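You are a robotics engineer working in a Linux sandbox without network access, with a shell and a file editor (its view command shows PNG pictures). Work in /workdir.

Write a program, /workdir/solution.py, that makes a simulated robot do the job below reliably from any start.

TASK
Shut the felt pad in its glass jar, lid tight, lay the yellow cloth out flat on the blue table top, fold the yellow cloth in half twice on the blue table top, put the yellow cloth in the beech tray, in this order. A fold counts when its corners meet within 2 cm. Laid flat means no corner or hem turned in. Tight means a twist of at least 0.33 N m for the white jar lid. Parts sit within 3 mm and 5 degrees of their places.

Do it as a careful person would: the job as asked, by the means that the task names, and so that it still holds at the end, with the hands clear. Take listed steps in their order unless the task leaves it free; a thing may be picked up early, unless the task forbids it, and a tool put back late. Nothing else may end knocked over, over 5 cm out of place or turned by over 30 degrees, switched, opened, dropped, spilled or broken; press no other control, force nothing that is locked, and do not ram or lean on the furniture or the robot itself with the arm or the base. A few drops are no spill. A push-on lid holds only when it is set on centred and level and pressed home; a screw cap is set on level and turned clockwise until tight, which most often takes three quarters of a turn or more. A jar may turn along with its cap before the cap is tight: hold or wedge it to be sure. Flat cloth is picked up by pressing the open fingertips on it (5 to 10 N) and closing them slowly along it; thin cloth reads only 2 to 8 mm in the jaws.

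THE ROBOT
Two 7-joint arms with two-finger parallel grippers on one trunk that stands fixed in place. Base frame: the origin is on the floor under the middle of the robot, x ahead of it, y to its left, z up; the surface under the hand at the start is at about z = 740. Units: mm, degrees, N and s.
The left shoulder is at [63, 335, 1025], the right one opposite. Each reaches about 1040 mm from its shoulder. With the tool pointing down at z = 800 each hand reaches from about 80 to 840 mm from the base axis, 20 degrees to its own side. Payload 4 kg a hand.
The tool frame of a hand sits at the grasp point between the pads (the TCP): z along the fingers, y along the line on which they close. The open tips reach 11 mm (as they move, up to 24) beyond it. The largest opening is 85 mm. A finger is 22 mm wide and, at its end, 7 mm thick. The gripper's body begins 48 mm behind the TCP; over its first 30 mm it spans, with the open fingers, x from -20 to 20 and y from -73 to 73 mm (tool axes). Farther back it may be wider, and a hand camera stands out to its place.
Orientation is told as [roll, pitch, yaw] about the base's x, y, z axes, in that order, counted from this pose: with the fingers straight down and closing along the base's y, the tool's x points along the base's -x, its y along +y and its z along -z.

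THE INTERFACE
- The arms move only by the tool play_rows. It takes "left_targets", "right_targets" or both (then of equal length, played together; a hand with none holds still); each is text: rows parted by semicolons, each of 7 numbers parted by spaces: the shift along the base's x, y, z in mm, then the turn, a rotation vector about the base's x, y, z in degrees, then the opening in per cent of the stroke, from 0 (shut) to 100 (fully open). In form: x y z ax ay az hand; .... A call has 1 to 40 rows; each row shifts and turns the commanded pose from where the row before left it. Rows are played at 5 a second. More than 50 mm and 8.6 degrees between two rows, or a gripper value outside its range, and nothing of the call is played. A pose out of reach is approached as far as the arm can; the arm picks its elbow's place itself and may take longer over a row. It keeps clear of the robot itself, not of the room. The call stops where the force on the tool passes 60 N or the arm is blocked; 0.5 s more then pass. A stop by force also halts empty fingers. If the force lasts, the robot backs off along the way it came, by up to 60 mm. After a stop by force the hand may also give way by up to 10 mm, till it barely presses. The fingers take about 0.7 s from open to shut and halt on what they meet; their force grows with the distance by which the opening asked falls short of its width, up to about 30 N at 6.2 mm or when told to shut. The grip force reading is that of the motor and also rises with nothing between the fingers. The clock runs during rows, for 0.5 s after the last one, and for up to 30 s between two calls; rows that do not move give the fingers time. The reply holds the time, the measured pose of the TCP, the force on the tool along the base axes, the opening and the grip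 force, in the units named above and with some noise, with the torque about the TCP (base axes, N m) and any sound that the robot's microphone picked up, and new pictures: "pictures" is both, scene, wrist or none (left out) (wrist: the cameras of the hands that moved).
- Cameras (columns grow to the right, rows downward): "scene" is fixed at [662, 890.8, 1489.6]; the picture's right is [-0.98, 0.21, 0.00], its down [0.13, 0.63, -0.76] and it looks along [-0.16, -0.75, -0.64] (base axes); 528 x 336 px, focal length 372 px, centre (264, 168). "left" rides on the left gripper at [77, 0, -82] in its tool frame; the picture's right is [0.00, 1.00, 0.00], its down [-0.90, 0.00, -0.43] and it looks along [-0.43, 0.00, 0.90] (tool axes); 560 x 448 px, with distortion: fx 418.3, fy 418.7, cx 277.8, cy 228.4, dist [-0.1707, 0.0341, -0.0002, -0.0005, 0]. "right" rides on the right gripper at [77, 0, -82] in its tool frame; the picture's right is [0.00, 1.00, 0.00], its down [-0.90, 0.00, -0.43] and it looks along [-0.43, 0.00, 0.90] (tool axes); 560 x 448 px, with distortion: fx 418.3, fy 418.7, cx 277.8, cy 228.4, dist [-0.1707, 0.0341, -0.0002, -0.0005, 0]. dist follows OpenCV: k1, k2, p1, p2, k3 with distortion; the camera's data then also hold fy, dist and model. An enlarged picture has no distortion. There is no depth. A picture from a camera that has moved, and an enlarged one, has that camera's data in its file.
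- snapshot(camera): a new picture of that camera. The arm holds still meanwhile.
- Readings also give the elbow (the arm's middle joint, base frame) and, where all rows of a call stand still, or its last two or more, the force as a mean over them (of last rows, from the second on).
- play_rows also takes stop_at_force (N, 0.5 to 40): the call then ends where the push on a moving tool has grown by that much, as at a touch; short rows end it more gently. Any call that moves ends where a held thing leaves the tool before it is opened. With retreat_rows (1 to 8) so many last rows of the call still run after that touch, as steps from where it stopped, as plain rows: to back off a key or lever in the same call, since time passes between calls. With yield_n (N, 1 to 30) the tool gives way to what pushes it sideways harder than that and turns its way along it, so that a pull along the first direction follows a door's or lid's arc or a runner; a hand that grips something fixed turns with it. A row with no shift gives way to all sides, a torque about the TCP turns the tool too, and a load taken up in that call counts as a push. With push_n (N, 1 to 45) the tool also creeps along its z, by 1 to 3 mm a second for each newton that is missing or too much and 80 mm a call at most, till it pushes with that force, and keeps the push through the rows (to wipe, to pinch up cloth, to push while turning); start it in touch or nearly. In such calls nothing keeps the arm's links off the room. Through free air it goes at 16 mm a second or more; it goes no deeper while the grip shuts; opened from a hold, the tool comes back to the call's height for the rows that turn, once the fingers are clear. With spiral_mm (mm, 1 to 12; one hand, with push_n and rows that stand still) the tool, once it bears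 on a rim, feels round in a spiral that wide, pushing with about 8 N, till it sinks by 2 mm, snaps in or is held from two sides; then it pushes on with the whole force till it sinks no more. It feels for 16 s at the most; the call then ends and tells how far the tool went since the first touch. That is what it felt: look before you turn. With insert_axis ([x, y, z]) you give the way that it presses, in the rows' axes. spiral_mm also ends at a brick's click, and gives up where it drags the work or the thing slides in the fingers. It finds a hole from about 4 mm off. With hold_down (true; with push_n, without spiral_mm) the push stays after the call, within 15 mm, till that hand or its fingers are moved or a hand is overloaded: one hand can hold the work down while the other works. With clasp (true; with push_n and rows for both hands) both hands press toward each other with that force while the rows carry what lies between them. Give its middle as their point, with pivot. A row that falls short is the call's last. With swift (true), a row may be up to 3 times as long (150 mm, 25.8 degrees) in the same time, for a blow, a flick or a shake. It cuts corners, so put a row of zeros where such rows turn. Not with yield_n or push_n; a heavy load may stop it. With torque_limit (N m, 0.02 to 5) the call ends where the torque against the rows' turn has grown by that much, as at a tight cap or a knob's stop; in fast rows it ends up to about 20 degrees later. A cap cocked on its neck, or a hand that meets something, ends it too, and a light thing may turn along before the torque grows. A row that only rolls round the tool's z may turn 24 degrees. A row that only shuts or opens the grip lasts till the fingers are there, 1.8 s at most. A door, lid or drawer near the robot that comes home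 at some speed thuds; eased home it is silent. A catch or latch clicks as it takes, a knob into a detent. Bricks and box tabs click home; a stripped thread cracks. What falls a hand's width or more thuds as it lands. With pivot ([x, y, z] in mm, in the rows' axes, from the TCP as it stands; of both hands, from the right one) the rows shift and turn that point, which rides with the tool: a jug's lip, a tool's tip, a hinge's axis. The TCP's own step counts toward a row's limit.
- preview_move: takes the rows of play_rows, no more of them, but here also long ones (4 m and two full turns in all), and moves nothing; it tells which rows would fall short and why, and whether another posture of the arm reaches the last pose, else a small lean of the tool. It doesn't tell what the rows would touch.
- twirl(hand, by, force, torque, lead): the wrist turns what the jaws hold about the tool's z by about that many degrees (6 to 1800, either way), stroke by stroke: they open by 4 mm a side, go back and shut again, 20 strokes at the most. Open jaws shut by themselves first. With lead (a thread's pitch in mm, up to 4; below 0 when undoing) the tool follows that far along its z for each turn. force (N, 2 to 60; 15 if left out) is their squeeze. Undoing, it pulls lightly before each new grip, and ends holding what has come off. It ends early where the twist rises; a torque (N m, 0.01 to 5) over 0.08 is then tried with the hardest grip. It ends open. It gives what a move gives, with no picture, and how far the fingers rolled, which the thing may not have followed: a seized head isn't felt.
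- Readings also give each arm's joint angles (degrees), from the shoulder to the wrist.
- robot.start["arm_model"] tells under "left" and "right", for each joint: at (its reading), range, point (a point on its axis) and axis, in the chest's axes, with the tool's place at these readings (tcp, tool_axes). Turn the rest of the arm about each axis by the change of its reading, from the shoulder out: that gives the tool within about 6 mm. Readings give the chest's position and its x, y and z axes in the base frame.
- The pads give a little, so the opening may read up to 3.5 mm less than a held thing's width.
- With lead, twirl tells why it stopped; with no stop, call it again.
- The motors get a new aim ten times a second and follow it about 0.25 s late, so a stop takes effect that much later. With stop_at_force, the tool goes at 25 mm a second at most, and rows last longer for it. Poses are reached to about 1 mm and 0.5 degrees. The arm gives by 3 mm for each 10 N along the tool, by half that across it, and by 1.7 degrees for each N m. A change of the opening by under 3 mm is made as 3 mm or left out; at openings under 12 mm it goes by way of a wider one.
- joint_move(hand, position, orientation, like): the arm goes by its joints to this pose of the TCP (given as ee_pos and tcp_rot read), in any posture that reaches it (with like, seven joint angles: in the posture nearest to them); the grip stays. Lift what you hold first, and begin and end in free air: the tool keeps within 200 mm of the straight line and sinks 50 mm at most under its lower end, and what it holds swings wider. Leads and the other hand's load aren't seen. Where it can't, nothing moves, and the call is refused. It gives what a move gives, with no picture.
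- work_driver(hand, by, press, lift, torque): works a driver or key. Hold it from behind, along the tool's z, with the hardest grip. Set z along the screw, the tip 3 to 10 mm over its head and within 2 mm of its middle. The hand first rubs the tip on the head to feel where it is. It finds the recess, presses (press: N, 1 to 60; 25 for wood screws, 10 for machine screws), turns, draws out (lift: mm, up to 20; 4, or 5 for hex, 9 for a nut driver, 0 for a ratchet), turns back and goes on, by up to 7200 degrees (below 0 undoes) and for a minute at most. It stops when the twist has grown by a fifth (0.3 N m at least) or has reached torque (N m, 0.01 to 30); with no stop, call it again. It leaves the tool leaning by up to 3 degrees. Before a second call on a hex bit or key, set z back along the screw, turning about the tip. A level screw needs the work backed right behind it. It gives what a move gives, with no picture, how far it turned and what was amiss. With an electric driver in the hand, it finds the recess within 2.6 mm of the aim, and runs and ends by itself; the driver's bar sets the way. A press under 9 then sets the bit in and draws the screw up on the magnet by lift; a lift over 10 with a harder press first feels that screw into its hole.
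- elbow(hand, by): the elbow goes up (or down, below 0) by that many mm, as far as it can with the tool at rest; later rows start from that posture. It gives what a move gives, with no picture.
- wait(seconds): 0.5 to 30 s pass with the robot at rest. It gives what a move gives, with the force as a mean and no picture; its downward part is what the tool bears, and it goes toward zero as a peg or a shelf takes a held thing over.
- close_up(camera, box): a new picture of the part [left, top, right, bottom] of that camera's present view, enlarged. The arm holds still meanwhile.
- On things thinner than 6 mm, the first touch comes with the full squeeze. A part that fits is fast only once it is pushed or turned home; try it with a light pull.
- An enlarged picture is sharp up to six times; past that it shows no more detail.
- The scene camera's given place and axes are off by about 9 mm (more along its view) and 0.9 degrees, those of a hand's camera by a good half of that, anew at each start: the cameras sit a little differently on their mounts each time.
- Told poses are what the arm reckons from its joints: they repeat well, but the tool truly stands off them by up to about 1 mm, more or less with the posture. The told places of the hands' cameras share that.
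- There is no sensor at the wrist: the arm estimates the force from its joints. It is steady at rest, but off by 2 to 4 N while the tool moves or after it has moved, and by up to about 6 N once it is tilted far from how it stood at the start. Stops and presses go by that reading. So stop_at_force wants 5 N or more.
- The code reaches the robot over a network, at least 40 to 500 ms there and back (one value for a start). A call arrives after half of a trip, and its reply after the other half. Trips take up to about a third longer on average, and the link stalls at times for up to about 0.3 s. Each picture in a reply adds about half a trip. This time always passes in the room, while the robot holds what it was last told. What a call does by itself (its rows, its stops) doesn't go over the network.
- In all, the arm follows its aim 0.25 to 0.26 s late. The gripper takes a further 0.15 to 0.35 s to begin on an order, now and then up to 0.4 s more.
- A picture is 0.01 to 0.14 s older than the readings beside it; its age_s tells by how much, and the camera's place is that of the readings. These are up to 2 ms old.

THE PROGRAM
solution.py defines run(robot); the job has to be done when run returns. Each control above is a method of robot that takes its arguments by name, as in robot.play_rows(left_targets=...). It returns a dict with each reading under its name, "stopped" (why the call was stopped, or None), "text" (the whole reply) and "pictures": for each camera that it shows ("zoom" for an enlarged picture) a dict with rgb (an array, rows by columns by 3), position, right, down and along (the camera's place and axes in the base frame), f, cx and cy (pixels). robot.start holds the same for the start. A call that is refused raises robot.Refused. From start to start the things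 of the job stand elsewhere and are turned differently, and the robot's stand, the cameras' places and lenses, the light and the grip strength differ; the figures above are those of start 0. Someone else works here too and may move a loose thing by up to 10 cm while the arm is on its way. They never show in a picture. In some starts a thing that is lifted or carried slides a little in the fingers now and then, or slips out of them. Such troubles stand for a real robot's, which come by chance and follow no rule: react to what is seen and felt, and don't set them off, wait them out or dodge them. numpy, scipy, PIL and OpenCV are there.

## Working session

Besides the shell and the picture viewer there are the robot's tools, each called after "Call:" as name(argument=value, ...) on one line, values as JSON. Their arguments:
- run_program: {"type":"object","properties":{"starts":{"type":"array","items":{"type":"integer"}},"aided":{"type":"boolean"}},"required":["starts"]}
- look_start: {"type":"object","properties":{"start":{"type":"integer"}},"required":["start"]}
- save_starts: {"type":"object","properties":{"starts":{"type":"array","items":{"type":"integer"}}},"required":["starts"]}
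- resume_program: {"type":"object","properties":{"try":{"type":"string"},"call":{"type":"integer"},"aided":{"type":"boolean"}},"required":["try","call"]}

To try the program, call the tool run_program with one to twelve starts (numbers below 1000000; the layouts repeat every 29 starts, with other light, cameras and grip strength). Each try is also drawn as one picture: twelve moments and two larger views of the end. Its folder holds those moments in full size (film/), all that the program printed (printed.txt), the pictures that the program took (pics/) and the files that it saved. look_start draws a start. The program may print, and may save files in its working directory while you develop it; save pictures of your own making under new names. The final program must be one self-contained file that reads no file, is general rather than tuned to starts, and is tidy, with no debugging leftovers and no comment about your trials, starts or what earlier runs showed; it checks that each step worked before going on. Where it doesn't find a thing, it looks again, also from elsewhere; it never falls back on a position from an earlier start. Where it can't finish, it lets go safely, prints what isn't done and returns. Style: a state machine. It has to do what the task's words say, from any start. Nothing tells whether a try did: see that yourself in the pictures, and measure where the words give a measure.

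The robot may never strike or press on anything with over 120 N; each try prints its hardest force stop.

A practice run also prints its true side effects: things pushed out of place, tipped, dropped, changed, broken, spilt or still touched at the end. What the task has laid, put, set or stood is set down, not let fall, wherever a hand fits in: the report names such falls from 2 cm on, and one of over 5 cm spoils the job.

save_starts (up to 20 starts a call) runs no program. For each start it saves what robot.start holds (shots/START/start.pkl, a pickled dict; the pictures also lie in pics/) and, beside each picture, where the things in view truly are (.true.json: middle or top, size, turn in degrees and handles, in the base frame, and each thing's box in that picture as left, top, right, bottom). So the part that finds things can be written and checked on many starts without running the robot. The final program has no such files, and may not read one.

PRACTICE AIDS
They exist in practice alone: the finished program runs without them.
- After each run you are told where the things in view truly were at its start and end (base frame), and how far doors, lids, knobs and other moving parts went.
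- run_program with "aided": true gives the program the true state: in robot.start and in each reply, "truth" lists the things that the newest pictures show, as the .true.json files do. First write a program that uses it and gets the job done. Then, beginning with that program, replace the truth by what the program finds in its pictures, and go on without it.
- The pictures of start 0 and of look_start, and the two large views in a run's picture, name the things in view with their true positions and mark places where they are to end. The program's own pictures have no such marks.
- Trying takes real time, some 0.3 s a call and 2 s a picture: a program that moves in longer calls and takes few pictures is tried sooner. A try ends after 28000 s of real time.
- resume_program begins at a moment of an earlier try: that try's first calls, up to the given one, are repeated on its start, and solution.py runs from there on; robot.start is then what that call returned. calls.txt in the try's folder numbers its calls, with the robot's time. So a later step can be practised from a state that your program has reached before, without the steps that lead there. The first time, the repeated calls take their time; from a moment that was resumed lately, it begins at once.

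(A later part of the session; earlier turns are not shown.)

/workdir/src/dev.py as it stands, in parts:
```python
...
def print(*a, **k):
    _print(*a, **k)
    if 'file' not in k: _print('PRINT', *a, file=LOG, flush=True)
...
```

View /workdir/out/m.png

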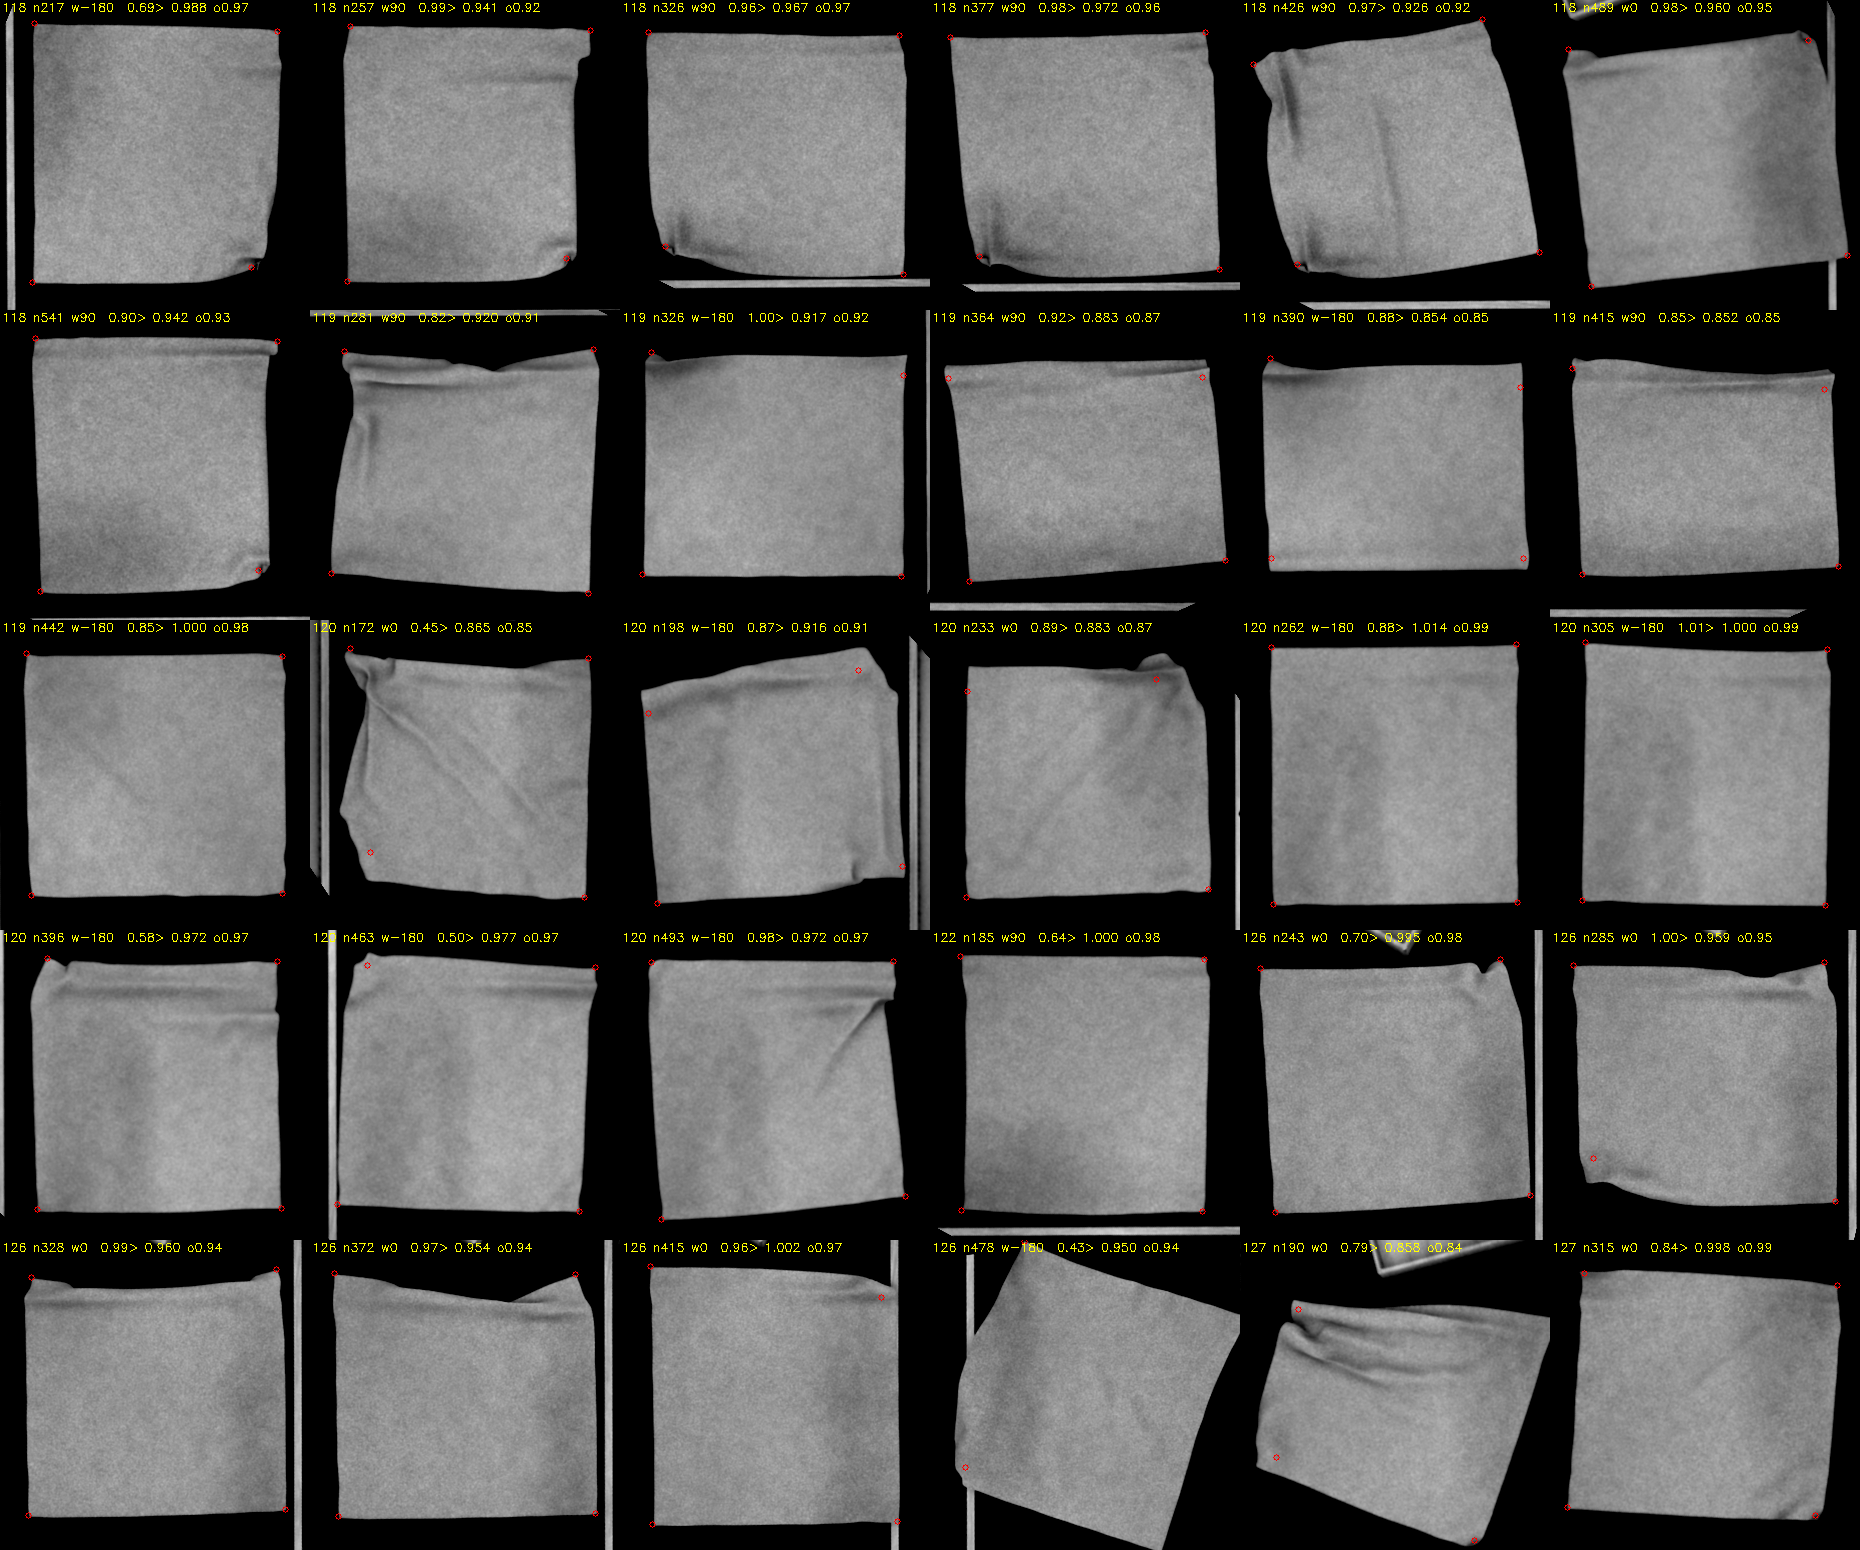

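```bash
cd /workdir && grep -H EDGES runs/068*/log.txt | sed 's/runs.068_//; s/.log.txt//'; grep -h PREVIEW runs/068_start136/log.txt | sed 's/^\[[0-9]*\] //' | cut -c1-200 | awk 'NR<=16 || NR%12==0'; echo; grep -h PREVIEW runs/068_start135/log.txt | sed 's/^\[[0-9]*\] //' | cut -c1-200 | awk 'NR%9==0'
```

```text
start118:  EDGES {-90.0: 187.0, 0.0: 106.0, 90.0: 122.0, -180.0: 120.0}
start119:  EDGES {-90.0: 185.0, 0.0: 114.0, 90.0: 124.0, -180.0: 112.0}
start120:  EDGES {-90.0: 194.0, 0.0: 204.0, 90.0: 450.0, -180.0: 156.0}
start122:  EDGES {-90.0: 172.0, 0.0: 83.0, 90.0: 67.0, -180.0: 80.0}
start126:  EDGES {-90.0: 317.0, 0.0: 222.0, 90.0: 450.0, -180.0: 450.0}
start127:  EDGES {-90.0: 204.0, 0.0: 230.0, 90.0: 450.0, -180.0: 152.0}
start131:  EDGES {-90.0: 269.0, 0.0: 200.0, 90.0: 450.0, -180.0: 298.0}
start132:  EDGES {-90.0: 280.0, 0.0: 204.0, 90.0: 450.0, -180.0: 309.0}
start135:  EDGES {-90.0: 138.0, 0.0: 10.0, 90.0: 0.0, -180.0: 57.0}
start136:  EDGES {-90.0: 137.0, 0.0: 15.0, 90.0: 0.0, -180.0: 44.0}
start138:  EDGES {-90.0: 285.0, 0.0: 257.0, 90.0: 450.0, -180.0: 241.0}
start140:  EDGES {-90.0: 279.0, 0.0: 209.0, 90.0: 450.0, -180.0: 287.0}
PREVIEW rehearse<pick left : row 7, 8, 12, 13, 14, 15, 16 (row 7: joint 1 at its end (1 is at the shoulder); short by 7.0 mm and 0.0 degrees)
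PREVIEW rehearse<pick left : row 10, 11, 12, 15, 16, 17, 18, 19, 20 (row 10: joint 1 at its end (1 is at the shoulder); short by 62.0 mm and 1.0 degrees)
PREVIEW rehearse<pick left : row 10, 11, 15, 16, 17, 18, 19, 20 (row 10: joint 1 at its end (1 is at the shoulder); short by 8.0 mm and 0.0 degrees)
PREVIEW rehearse<pick left : row 10, 11, 14, 15, 16, 17, 18, 19, 20 (row 10: joint 1 at its end (1 is at the shoulder); short by 8.0 mm and 0.0 degrees)
PREVIEW rehearse<pick left : row 11, 16, 17, 18, 19, 20 (row 11: joint 1 at its end (1 is at the shoulder); short by 23.0 mm and 6.0 degrees)
PREVIEW rehearse<pick left : row 11, 16, 17, 18, 19 (row 11: joint 1 at its end (1 is at the shoulder); short by 17.0 mm and 6.0 degrees)
PREVIEW rehearse<pick left : row 11, 16, 17, 18, 19 (row 11: joint 1 at its end (1 is at the shoulder); short by 21.0 mm and 5.0 degrees)
PREVIEW rehearse<pick left : row 11, 15, 16, 17, 18, 19, 20 (row 11: joint 1 at its end (1 is at the shoulder); short by 23.0 mm and 6.0 degrees)
PREVIEW rehearse<pick left : row 19, 20, 21 (row 19: joint 1 at its end (1 is at the shoulder); short by 12.0 mm and 29.0 degrees)
PREVIEW rehearse<pick left : row 10, 11, 12, 13, 14, 15, 16 (row 10: joint 1 at its end (1 is at the shoulder); short by 29.0 mm and 7.0 degrees)
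PREVIEW rehearse<pick left : row 19, 20, 21 (row 19: joint 1 at its end (1 is at the shoulder); short by 13.0 mm and 32.0 degrees)
PREVIEW rehearse<pick left : row 10, 11, 12, 13, 14, 15 (row 10: joint 1 at its end (1 is at the shoulder); short by 29.0 mm and 7.0 degrees)
PREVIEW rehearse<pick left : row 19, 20, 21 (row 19: joint 1 at its end (1 is at the shoulder); short by 12.0 mm and 29.0 degrees)
PREVIEW rehearse<pick left : row 19, 20, 21 (row 19: joint 1 at its end (1 is at the shoulder); short by 13.0 mm and 32.0 degrees)
PREVIEW rehearse<pick left : row 10, 11, 12, 13, 14, 15, 16, 17 (row 10: joint 1, 6 at its end (1 is at the shoulder); short by 34.0 mm and 7.0 degrees)
PREVIEW rehearse<pick left : row 10, 11, 12, 13, 14, 15, 16, 17 (row 10: joint 1, 6 at its end (1 is at the shoulder); short by 34.0 mm and 7.0 degrees)
PREVIEW rehearse<pick left : row 3, 4, 5, 6, 7, 14, 15, 16, 17 (row 3: joint 1 at its end (1 is at the shoulder); short by 92.0 mm and 11.0 degrees)
PREVIEW rehearse<pick left : row 18, 19, 20 (row 18: joint 1 at its end (1 is at the shoulder); short by 13.0 mm and 34.0 degrees)
PREVIEW rehearse<pick left : row 2, 3, 4, 5, 6, 7, 8 (row 2: joint 1 at its end (1 is at the shoulder); short by 109.0 mm and 7.0 degrees)
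PREVIEW rehearse<pick left : row 2, 3, 4, 5, 6, 7, 8, 9, 12 (row 2: joint 1 at its end (1 is at the shoulder); short by 128.0 mm and 5.0 degrees) | right : row 12 (row 12: the arm would meet the other
PREVIEW rehearse<pick left : row 2, 3, 4, 5, 6, 7, 8 (row 2: joint 1 at its end (1 is at the shoulder); short by 103.0 mm and 8.0 degrees)
PREVIEW rehearse<pick left : row 3, 6, 7, 8, 9, 10, 11, 12, 13, 14, 15, 16, 17, 18 (row 3: the arm would meet the other arm; short by 63.0 mm and 7.0 degrees) | right : row 3, 12, 13, 14 (row 3: the a
PREVIEW rehearse<pick left : row 2, 3, 4, 5, 6 (row 2: the arm would meet the other arm; short by 30.0 mm and 2.0 degrees) | right : row 2, 3, 4 (row 2: the arm would meet the other arm; short by 23.0
PREVIEW rehearse<pick left : row 3, 4, 5, 6, 7, 8, 9, 10, 13, 14, 15, 16, 17, 18, 20 (row 3: the arm would meet the other arm; short by 66.0 mm and 7.0 degrees) | right : row 3, 7, 8, 10, 11, 15, 17, 
PREVIEW rehearse<pick left : row 2, 3, 4, 5, 6, 7, 14, 15, 16 (row 2: joint 1 at its end (1 is at the shoulder); short by 85.0 mm and 5.0 degrees)
PREVIEW rehearse<pick left : row 7, 8, 9, 10, 11, 12, 13, 14, 15, 16, 17, 18, 19, 20, 21, 22, 23, 24 (row 7: joint 1 at its end (1 is at the shoulder); short by 73.0 mm and 30.0 degrees) | right : row
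PREVIEW rehearse<pick left : row 2, 3, 4, 5, 6 (row 2: joint 1 at its end (1 is at the shoulder); short by 7.0 mm and 0.0 degrees) | right : row 2 (row 2: the arm would meet the other arm; short by 9.
PREVIEW rehearse<pick left : row 3, 4, 5, 6, 7, 8, 9, 10, 11, 14, 16, 17 (row 3: joint 1 at its end (1 is at the shoulder); short by 34.0 mm and 3.0 degrees) | right : row 7, 8, 9, 10, 14, 15, 16 (row
PREVIEW rehearse<pick right : row 2 (row 2: the arm would meet the other arm; short by 10.0 mm and 1.0 degrees)
PREVIEW rehearse<pick left : row 12, 13, 14, 15, 16, 17, 18, 19 (row 12: joint 1 at its end (1 is at the shoulder); short by 36.0 mm and 10.0 degrees)
PREVIEW rehearse<pick left : row 19, 20, 21 (row 19: joint 1 at its end (1 is at the shoulder); short by 9.0 mm and 22.0 degrees)

PREVIEW rehearse<pick left : row 14, 15, 17, 18, 19, 20, 21, 22 (row 14: joint 6, 7 at its end (1 is at the shoulder); short by 14.0 mm and 8.0 degrees) | right : row 6 (row 6: the arm would meet the 
PREVIEW rehearse<pick left : row 11, 12, 14, 15, 16, 17, 18, 19 (row 11: joint 6, 7 at its end (1 is at the shoulder); short by 14.0 mm and 8.0 degrees) | right : row 3 (row 3: the arm would meet the 
PREVIEW rehearse<pick left : row 3 (row 3: the arm would meet the other arm; short by 32.0 mm and 2.0 degrees)
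PREVIEW rehearse<pick left : row 5, 6, 7, 8, 9, 10, 11, 12, 21, 22, 23, 24 (row 5: joint 6, 7 at its end (1 is at the shoulder); short by 75.0 mm and 25.0 degrees)
PREVIEW rehearse<pick left : row 14, 15, 17, 18, 19, 20, 21, 22 (row 14: joint 6, 7 at its end (1 is at the shoulder); short by 12.0 mm and 7.0 degrees)
PREVIEW rehearse<pick left : row 11, 17, 18, 19, 20 (row 11: the arm would meet the other arm; short by 12.0 mm and 2.0 degrees) | right : row 11, 18, 19, 20 (row 11: the arm would meet the other arm;
PREVIEW rehearse<pick left : row 17 (row 17: the arm would meet the other arm; short by 101.0 mm and 7.0 degrees)
PREVIEW rehearse<pick left : row 11, 17, 18, 19, 20 (row 11: the arm would meet the other arm; short by 11.0 mm and 2.0 degrees) | right : row 11, 20 (row 11: the arm would meet the other arm; short b
PREVIEW rehearse<pick left : row 11, 12, 13, 17, 18, 19, 20 (row 11: the arm would meet the other arm; short by 25.0 mm and 4.0 degrees) | right : row 11, 12, 19 (row 11: the arm would meet the other 
```

```bash
cd /workdir && python - <<'EOF'
import pickle,glob
s=pickle.load(open(sorted(glob.glob('shots/*/start.pkl'))[0],'rb'))
for h in ('left','right'):
    m=s['arm_model'][h]
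    print(h, m if not isinstance(m,dict) else {k:(v if k not in('joints',) else [(j['at'],j['range'],j['axis']) for j in v]) for k,v in m.items()})
EOF
grep -n "" runs/068_start136/calls.txt | sed -n '270,276p' | cut -c1-900; ls tools
```

```text
left {'at': [32.1, 23.89, 62.41, 77.39, -20.99, 90.95, -152.22], 'range': [[-175.0, 175.0], [-126.0, 126.0], [-175.0, 175.0], [2.0, 145.0], [-175.0, 175.0], [-117.0, 117.0], [-175.0, 175.0]], 'point': [[60.0, 330.0, -128.4], [62.9, 334.6, 0.0], [138.4, 294.7, 192.4], [213.4, 244.2, 382.4], [400.6, 336.1, 383.6], [494.3, 385.3, 385.4], [494.4, 385.2, 217.9]], 'axis': [[0.0, 0.0, -1.0], [0.5314, 0.8471, 0.0], [0.343, -0.2152, 0.9144], [-0.4404, 0.823, 0.3589], [0.8846, 0.4661, 0.0166], [-0.4662, 0.8847, 0.0008], [-0.0004, 0.0007, -1.0]], 'slides': [False, False, False, False, False, False, False], 'tcp': [494.3, 385.3, 75.9], 'tool_axes': [[-1.0, 0.0, 0.0004], [0.0, 1.0, 0.0007], [-0.0004, 0.0007, -1.0]]}
right {'at': [-1.82, 31.73, -40.25, 73.81, 19.99, 81.4, 143.04], 'range': [[-175.0, 175.0], [-126.0, 126.0], [-175.0, 175.0], [2.0, 145.0], [-175.0, 175.0], [-117.0, 117.0], [-175.0, 175.0]], 'point': [[60.0, -330.0, -128.4], [59.8, -335.4, 0.0], [170.2, -345.3, 178.9], [277.5, -343.8, 360.0], [438.6, -214.6, 331.3], [522.2, -151.4, 315.5], [522.0, -150.9, 148.1]], 'axis': [[0.0, 0.0, 1.0], [0.0317, 0.9995, 0.0], [-0.5257, 0.0167, -0.8505], [-0.5251, 0.7803, 0.3399], [-0.7893, -0.5958, 0.1484], [-0.6022, 0.7983, 0.0018], [0.0002, -0.0021, 1.0]], 'slides': [False, False, False, False, False, False, False], 'tcp': [522.0, -150.6, 6.0], 'tool_axes': [[-1.0, -0.0012, 0.0002], [-0.0012, 1.0, 0.0021], [-0.0002, 0.0021, -1.0]]}
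270:270 646.5 s preview_move
271:271 649.5 s play_rows
272:272 649.9 s preview_move
273:273 650.8 s preview_move
274:274 651.2 s preview_move
275:275 651.8 s preview_move
276:276 652.7 s preview_move
b.sh
col.py
df.py
ed.py
f2.py
f3.py
f4.py
fails.py
fake.py
feas.py
h2.py
l.sh
lay.py
layouts.json
lg.sh
looks.py
lp.py
m2.py
mont.py
pinches.py
pipe.py
pp.py
r.sh
show.py
show2.py
show3.py
side.py
sum.py
t50.py
t51.py
t52.py
t53.py
t54.py
t55.py
t56.py
t57.py
t58.py
t59.py
t60.py
t61.py
t62.py
t63.py
t64.py
t65.py
tab.py
v0.py
v10.py
v11.py
v9.py
ver0.py
ver1.py
ver2.py
w2.py
w3.py
w4.py
z1.py
zc.py
zz.py
```

```bash
cd /workdir && wc -l src/*.py && cat src/a_base.py
```

```text
   415 src/a_base.py
   143 src/b_view.py
   121 src/c_shape.py
   408 src/d_plan.py
   136 src/dev.py
   204 src/e_cell.py
   105 src/exp1.py
    37 src/exp10.py
    62 src/exp11.py
    45 src/exp12.py
    19 src/exp13.py
    32 src/exp14.py
    41 src/exp15.py
    22 src/exp16.py
    14 src/exp17.py
    49 src/exp18.py
    98 src/exp2.py
    32 src/exp3.py
     6 src/exp4.py
    10 src/exp5.py
    19 src/exp6.py
    16 src/exp7.py
    24 src/exp8.py
    27 src/exp9.py
    32 src/explib.py
    55 src/explib4.py
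   277 src/f_jar.py
   426 src/g_cloth.py
   160 src/h_job.py
     3 src/p.py
  3038 total
"""Shut the pad in its jar, lay the cloth flat, fold it twice and put it in the tray."""
import heapq
import itertools
from dataclasses import dataclass, field, replace
from functools import cached_property, lru_cache, partial

import cv2
import numpy as np
from scipy import ndimage
from scipy.optimize import least_squares
from scipy.spatial.distance import cdist
from scipy.spatial.transform import Rotation

SIDES = ("left", "right")
OTHER = {"left": "right", "right": "left"}
SHOULDER = {"left": np.array([63.0, 335.0, 1025.0]), "right": np.array([63.0, -335.0, 1025.0])}
UPPER_ARM, FOREARM, WRIST = 420.8, 314.3, 309.5
STROKE = 85.0
TOP = 740.0
TRAVEL = TOP + 150.0
CAMERA = np.array([77.0, 0.0, -82.0])
UP = np.array([0.0, 0.0, 1.0])
DOWN = [0.0, 0.0, -1.0]
BLUE_TINTS = np.array([-0.28, -0.38])
TRAY_RIM, TRAY_FLOOR, TRAY_HALF = TOP + 35.0, TOP + 6.0, np.array([130.0, 125.0])
TOP_HALF = np.array([500.0, 232.0])
CLOTH = np.array([376.0, 347.0])

# Balls (x, y, z, radius) in the tool frame that enclose a hand and its camera.
HAND = np.array([[0, 0, 8, 16], [0, 45, -55, 28], [0, -45, -55, 28], [0, 0, -125, 42], [-38, 0, -105, 24],
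                 [80, 0, -100, 24], [55, 22, -155, 30], [55, -22, -155, 30], [0, 0, -220, 46],
                 [0, 0, -WRIST, 52]], float)
RADII = np.concatenate([HAND[:, 3], [76.0], np.full(9, 60.0)])  # with those round the shoulder and the links
STAND = np.array([165.0, 470.0, 890.0])  # the front, the ends and the top of the plate that the arms stand on
POST = 45.0  # the room to be left round the robot's middle


class Trouble(Exception):
    """A step did not work; the state machine decides how to go on."""


# ---------------------------------------------------------------- geometry

def norm(v):
    return float(np.linalg.norm(v))


def unit(v):
    return np.asarray(v, float) / max(norm(v), 1e-9)


def wrap(angle):
    return (angle + 180.0) % 360.0 - 180.0


def bearing(v):
    return float(np.degrees(np.arctan2(v[1], v[0])))


def ray(angle):
    return np.array([np.cos(np.radians(angle)), np.sin(np.radians(angle))])


def left_of(v):
    return np.array([-v[1], v[0]])


def turned(v, angle):
    c, s = ray(angle)
    return c * np.asarray(v) + s * left_of(v)


def at(xy, z):
    return np.array([xy[0], xy[1], z], float)


def tip_length(gap):
    """How far the fingertips stand beyond the TCP at this opening."""
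    return float(np.interp(gap, [0, 25, 40, 58, 72, 85], [24, 23.4, 22, 19, 15.5, 11]))


def leaning(lean):
    return cv2.Rodrigues(np.radians([lean[1], -lean[0], 0.0]))[0]


@lru_cache(maxsize=50000)
def tool_axes(heading, *lean):
    c, s = ray(heading)
    return leaning(lean) @ np.array([[c, s, 0.0], [s, -c, 0.0], [0.0, 0.0, -1.0]])


@dataclass
class Pose:
    """TCP place, bearing of the camera side, the way (degrees) that the fingers lean from straight down,
    and how much the pose is disliked where there is a choice."""
    p: np.ndarray
    heading: float
    lean: np.ndarray = (0.0, 0.0)
    cost: float = 0.0

    def __post_init__(self):
        self.p, self.lean = np.array(self.p, float), np.array(self.lean, float)

    @property
    def axes(self):
        return tool_axes(float(self.heading), *self.lean.tolist())

    @staticmethod
    def of(p, axes):
        z = axes[:, 2]
        lean = np.degrees(np.arctan2(norm(z[:2]), -z[2])) * unit(z[:2])
        return Pose(p, bearing((leaning(lean).T @ axes)[:, 0]), lean)

    def shifted(self, d):
        return replace(self, p=self.p + d)

    def raised(self, dz):
        return self.shifted(UP * dz)

    def carrying(self, local):
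        """The pose that puts this point of the tool, and not the TCP, at the place."""
        return self.shifted(-self.axes @ local)


def read_pose(reply, side):
    turn = Rotation.from_euler("xyz", reply[side + "_tcp_rot"], degrees=True).as_matrix()
    return Pose.of(reply[side + "_ee_pos"], turn @ np.diag([-1.0, 1.0, -1.0]))


def azimuth(side, p):
    return bearing(np.asarray(p)[:2] - SHOULDER[side][:2])


def spin(side, pose):
    return wrap(pose.heading - azimuth(side, pose.p))


def turn_about(a, b, axis):
    return np.degrees(np.arctan2((np.cross(a, b) * axis).sum(-1), (a * b).sum(-1)))


def units(vectors):
    return vectors / np.maximum(np.linalg.norm(vectors, axis=-1, keepdims=True), 1e-9)


def postures(side, poses):
    """For each pose, with the elbow up: whether the arm reaches it, its joint angles, and balls that enclose it."""
    p, axes = np.array([pose.p for pose in poses]), np.array([pose.axes for pose in poses])
    span = p - WRIST * axes[:, :, 2] - SHOULDER[side]
    d = np.linalg.norm(span, axis=1, keepdims=True)
    along = np.clip((UPPER_ARM ** 2 - FOREARM ** 2 + d * d) / (2 * d), 0.0, UPPER_ARM)
    upper = span / d * along + units(UP - span * span[:, 2:] / d ** 2) * np.sqrt(UPPER_ARM ** 2 - along ** 2)
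    fore = units(span - upper)
    hinge = units(np.cross(UP, span))
    bend = units(np.cross(fore, axes[:, :, 2]))
    bend[(bend * hinge).sum(1) < -0.3] *= -1.0
    mirror = 1.0 if side == "left" else -1.0
    joints = np.column_stack([
        -mirror * np.degrees(np.arctan2(span[:, 1], span[:, 0])), turn_about(UP, upper, hinge), np.zeros(len(p)),
        turn_about(upper, fore, hinge), mirror * turn_about(hinge, bend, fore), turn_about(fore, axes[:, :, 2], bend),
        mirror * turn_about(-bend, axes[:, :, 1], axes[:, :, 2])])
    reached = (d[:, 0] > 255.0) & (d[:, 0] < 722.0) & (np.abs(joints[:, [0, 5, 6]]) < [125.0, 110.0, 160.0]).all(1)
    links = [SHOULDER[side] + upper * part for part in (0.0, 0.2, 0.4, 0.6, 0.8, 1.0)]
    links += [SHOULDER[side] + upper + (span - upper) * part for part in (0.2, 0.4, 0.6, 0.8)]
    centres = np.concatenate([p[:, None] + np.einsum("nij,kj->nki", axes, HAND[:, :3]), np.stack(links, 1)], 1)
    return reached, joints, centres


def arm_gaps(left, right, tips=True):
    """The gap between the two arms, for each pairing of their sets of balls; with or without the fingertips."""
    apart = cdist(left.reshape(-1, 3), right.reshape(-1, 3)).reshape(len(left), len(RADII), len(right), len(RADII))
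    skip = 0 if tips else 1
    return (apart - RADII[:, None, None] - RADII)[:, skip:, :, skip:].min(axis=(1, 3))


@dataclass
class Patch:
    """A level rectangle with the axes u and v."""
    centre: np.ndarray
    u: np.ndarray
    half: np.ndarray

    @property
    def v(self):
        return left_of(self.u)

    def point(self, u, v):
        return self.centre + u * self.u + v * self.v

    @property
    def corners(self):
        return np.array([self.point(*self.half * signs) for signs in ((-1, -1), (1, -1), (1, 1), (-1, 1))])

    def local(self, xy):
        return (np.asarray(xy, float)[..., :2] - self.centre) @ np.array([self.u, self.v]).T

    def margin(self, xy):
        """How far inside of the edges the outermost of these points lies."""
        return float((self.half - np.abs(self.local(xy))).min())

    def grid(self, step, border=0.0):
        """Places all over it, in columns along u and rows along v."""
        u, v = np.meshgrid(*(np.arange(-size, size + 1e-6, step) for size in self.half + border))
        return self.centre + u[..., None] * self.u + v[..., None] * self.v

    @staticmethod
    def around(points):
        """The smallest one round the points, with u along its longer side."""
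        centre, size, angle = cv2.minAreaRect(np.asarray(points, np.float32))
        return Patch(np.array(centre), ray(angle + 90.0 * (size[0] < size[1])), np.array([max(size), min(size)]) / 2)


@dataclass
class Table(Patch):
    """The blue top: u runs along it to the right, v away from the robot, where a wall stands behind it.
    What the hands have to keep off is given as upright cylinders: x, y, top, radius."""
    things: np.ndarray = field(default_factory=lambda: np.zeros((0, 4)))

    @staticmethod
    def around(points):
        top = Patch.around(points)
        return Table(top.centre, top.u if top.v @ top.centre > 0 else -top.u, top.half)

    def room(self, centres, radii):
        """For each set of balls, its distance from the nearest of the things."""
        if not len(self.things):
            return np.full(len(centres), np.inf)
        beside = cdist(centres.reshape(-1, 3)[:, :2], self.things[:, :2]).reshape(*centres.shape[:2], -1) - self.things[:, 3]
        above = centres[:, :, 2:] - self.things[:, 2]
        return (np.hypot(np.maximum(beside, 0.0), np.maximum(above, 0.0)) - radii[:, None]).min(axis=(1, 2))

    def possible(self, side, poses, gap=0.0):
        """Those of the poses that the arm reaches without touching anything, the cheapest first, and the balls for each."""
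        if not poses:
            return [], []
        reached, joints, balls = postures(side, poses)
        off_wall = (self.local(balls)[:, :, 1] + RADII).max(1) < self.half[1] + 6.0
        off_top = (balls[:, 1:, 2] - RADII[1:]).min(1) > TOP + 2.0
        off_stand = ((np.dstack([balls[:, :, 0], np.abs(balls[:, :, 1]), balls[:, :, 2]]) - STAND).max(2) > RADII).all(1)
        off_post = (np.linalg.norm(balls[:, :, :2], axis=2) > RADII + POST).all(1)
        kept = np.flatnonzero(reached & off_wall & off_top & off_stand & off_post)
        if not len(kept):
            return [], []
        fingers = np.array([[0.0, k * (gap / 2 + out), tip_length(gap) - back] for k in (-1, 1) for out, back in ((2, 9), (10, 36))])
        centres = np.array([poses[i].p + fingers @ poses[i].axes.T for i in kept])
        room = self.room(np.concatenate([centres, balls[kept, 1:len(HAND)]], 1),
                         np.concatenate([[10.0, 15.0, 10.0, 15.0], HAND[1:, 3]]))
        costs = np.maximum(0.0, 20.0 - room) + np.maximum(0.0, 38.0 - joints[kept, 3])
        found = [(replace(poses[i], cost=poses[i].cost + cost), i) for i, cost, free in zip(kept, costs, room) if free > 1.0]
        found.sort(key=lambda item: item[0].cost)
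        return [pose for pose, _ in found], balls[[i for _, i in found]]

    def rest(self, side):
        """Where an arm waits, out to its own side."""
        out = 1.0 if side == "left" else -1.0
        way = out * (25.0 + 1.3 * max(0.0, out * bearing(self.v)))
        return Pose(at(SHOULDER[side][:2] + 390.0 * ray(way), 1060.0), way)

    def first(self, side, poses, gap=0.0):
        """The cheapest possible one of the poses, with the other arm at rest; or None."""
        poses, balls = self.possible(side, list(poses), gap)
        resting = postures(OTHER[side], [self.rest(OTHER[side])])[2]
        return next((pose for pose, arm in zip(poses, balls) if arm_gaps(arm[None], resting)[0, 0] > 20.0), None)

    def clear(self, side, pose):
        """The pose taken up and back to where the hand can travel and turn."""
        back = max(0.0, self.local(pose.p)[1] - self.half[1] + 150.0)
        pose = pose.shifted(at(-back * self.v, max(0.0, TRAVEL - pose.p[2])))
        span = pose.p - WRIST * pose.axes[:, 2] - SHOULDER[side]
        return pose.shifted(at(-unit(span[:2]) * 1.2 * max(0.0, norm(span) - 712.0), 0.0))

    def way(self, side, start, goal, gap=STROKE):
        """The steps from one pose to another by way of free air."""
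        return [Step(self.clear(side, start)), Step(self.clear(side, goal), gap), Step(goal)]

    def choose(self, offers, gap=0.0, apart=12.0):
        """Of the poses on offer for one or both hands, the cheapest possible that keep the arms apart; or None."""
        if len(offers) == 1:
            found = {side: self.first(side, poses, gap) for side, poses in offers.items()}
            return found if all(found.values()) else None
        found = {side: self.possible(side, poses, gap) for side, poses in offers.items()}
        if not all(poses for poses, _ in found.values()):
            return None
        (left, left_balls), (right, right_balls) = ((found[side][0][:28], found[side][1][:28]) for side in SIDES)
        gaps = arm_gaps(left_balls, right_balls)
        cost = np.add.outer([pose.cost for pose in left], [pose.cost for pose in right])
        cost = cost + 0.6 * np.clip(apart + 30.0 - gaps, 0.0, None) + 1e6 * (gaps < apart)
        i, j = np.unravel_index(cost.argmin(), cost.shape)
        return None if cost[i, j] >= 1e6 else {"left": left[i], "right": right[j]}


# ---------------------------------------------------------------- motion

@dataclass
class Step:
    """A straight stretch of a hand's way. No pose: stand still. No gap: keep the grip."""
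    pose: Pose = None
    gap: float = None
    speed: float = 230.0
    rows: int = 1
    ramp: bool = False


def rows_between(start, goal, swing, first_gap, last_gap, count):
    """Rows of shift, turn and opening (mm) from one pose to another, the heading changing by `swing`."""
    rows, axes = [], start.axes
    for part in np.arange(1, count + 1) / count:
        tool = Pose(goal.p, start.heading + swing * part, start.lean + (goal.lean - start.lean) * part).axes
        rows.append([*(goal.p - start.p) / count, *Rotation.from_matrix(tool @ axes.T).as_rotvec(degrees=True),
                     first_gap + (last_gap - first_gap) * part])
        axes = tool
    return rows


def targets(rows, part):
    """A part of each hand's rows as the robot takes them."""
    def text(row):
        return " ".join(f"{x:.3f}" for x in (*row[:6], np.clip(100.0 * row[6] / STROKE, 0.0, 100.0)))

    return {side + "_targets": "; ".join(map(text, rows[side][part])) for side in rows}


class Arms:
    """Plays ways of one or both hands as rows, and keeps the newest readings."""

    def __init__(self, robot):
        self.robot = robot
        self.reply = robot.start
        self.asked = {side: STROKE for side in SIDES}

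    def pose(self, side):
        return read_pose(self.reply, side)

    def gap(self, side):
        return self.reply[side + "_finger_gap"]

    def grip(self, side):
        return self.reply[side + "_grasp_force"]

    def force(self, side):
        return np.array(self.reply[side + "_contact_force"], float)

    def call(self, control, **arguments):
        try:
            reply = getattr(self.robot, control)(**arguments)
        except self.robot.Refused as refusal:
            raise Trouble(f"{control} was refused: {refusal}")
        if "left_ee_pos" in reply:
            self.reply = reply
        return reply

    def play(self, ways, pictures="none", **options):
        """Plays lists of steps, side by side; returns why the robot stopped early, or None."""
        rows = self._rows(ways)
        self.asked.update({side: rows[side][-1][-1] for side in ways})
        total = len(next(iter(rows.values())))
        for first in range(0, total, 40):
            reply = self.call("play_rows", pictures=pictures if first + 40 >= total else "none",
                              **targets(rows, slice(first, first + 40)), **options)
            if reply["stopped"]:
                return reply["stopped"]
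        return None

    def can_play(self, ways):
        """Asks the robot whether its arms could go these ways from where they stand."""
        try:
            return "fall short" not in self.call("preview_move", **targets(self._rows(ways, coarse=True), slice(40)))["text"]
        except Trouble:
            return False

    def _rows(self, ways, coarse=False):
        now = {side: (self.pose(side), self._spin(side), self.asked[side]) for side in ways}
        rows = {side: [] for side in ways}
        for steps in itertools.zip_longest(*ways.values(), fillvalue=Step()):
            stretches, count = {}, 1
            for side, step in zip(ways, steps):
                start, start_spin, gap = now[side]
                goal = step.pose or start
                now[side] = (goal, spin(side, goal) if step.pose else start_spin, gap if step.gap is None else step.gap)
                swing = wrap(azimuth(side, goal.p) - azimuth(side, start.p)) + now[side][1] - start_spin
                turn = 6.0 * max(norm(row[3:6]) for row in rows_between(start, goal, swing, gap, gap, 6))
                wanted = turn / 45.0 if coarse else max(step.rows, norm(goal.p - start.p) / (step.speed / 5), turn / 7.6)
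                count = max(count, int(np.ceil(wanted - 1e-6)))
                stretches[side] = (start, goal, swing, gap if step.ramp else now[side][2], now[side][2])
            for side in ways:
                rows[side] += rows_between(*stretches[side], count)
        return rows

    def _spin(self, side):
        """The hand's heading from its arm's azimuth, counted on the side that the last joint stands on."""
        pose = self.pose(side)
        joint = self.reply[side + "_joint angles"][6] * (-1.0 if side == "left" else 1.0)
        return joint + wrap(spin(side, pose) - joint)

    def go(self, ways, tolerance=6.0, **options):
        """Plays the ways through free air and makes sure that the hands got to their ends."""
        stopped = self.play(ways, **options)
        goals = {side: [step for step in way if step.pose][-1:] for side, way in ways.items()}
        goals = {side: way for side, way in goals.items() if way}
        if not stopped and self._miss(goals) > tolerance:
            stopped = self.play(goals, **options)
        if stopped or self._miss(goals) > tolerance:
            raise Trouble(stopped or "a hand fell short of its aim")

    def _miss(self, goals):
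        misses = [max(norm(way[0].pose.p - self.pose(side).p),
                      np.degrees(Rotation.from_matrix(way[0].pose.axes @ self.pose(side).axes.T).magnitude()))
                  for side, way in goals.items()]
        return max(misses, default=0.0)

    def swing(self, side, pose):
        """Goes to a pose in free air by the joints, ending with the elbow up."""
        angles = Rotation.from_matrix(pose.axes @ np.diag([-1.0, 1.0, -1.0])).as_euler("xyz", degrees=True)
        self.call("joint_move", hand=side, position=pose.p.round(1).tolist(), orientation=angles.round(2).tolist(),
                  like=postures(side, [pose])[1][0].round(1).tolist())
```

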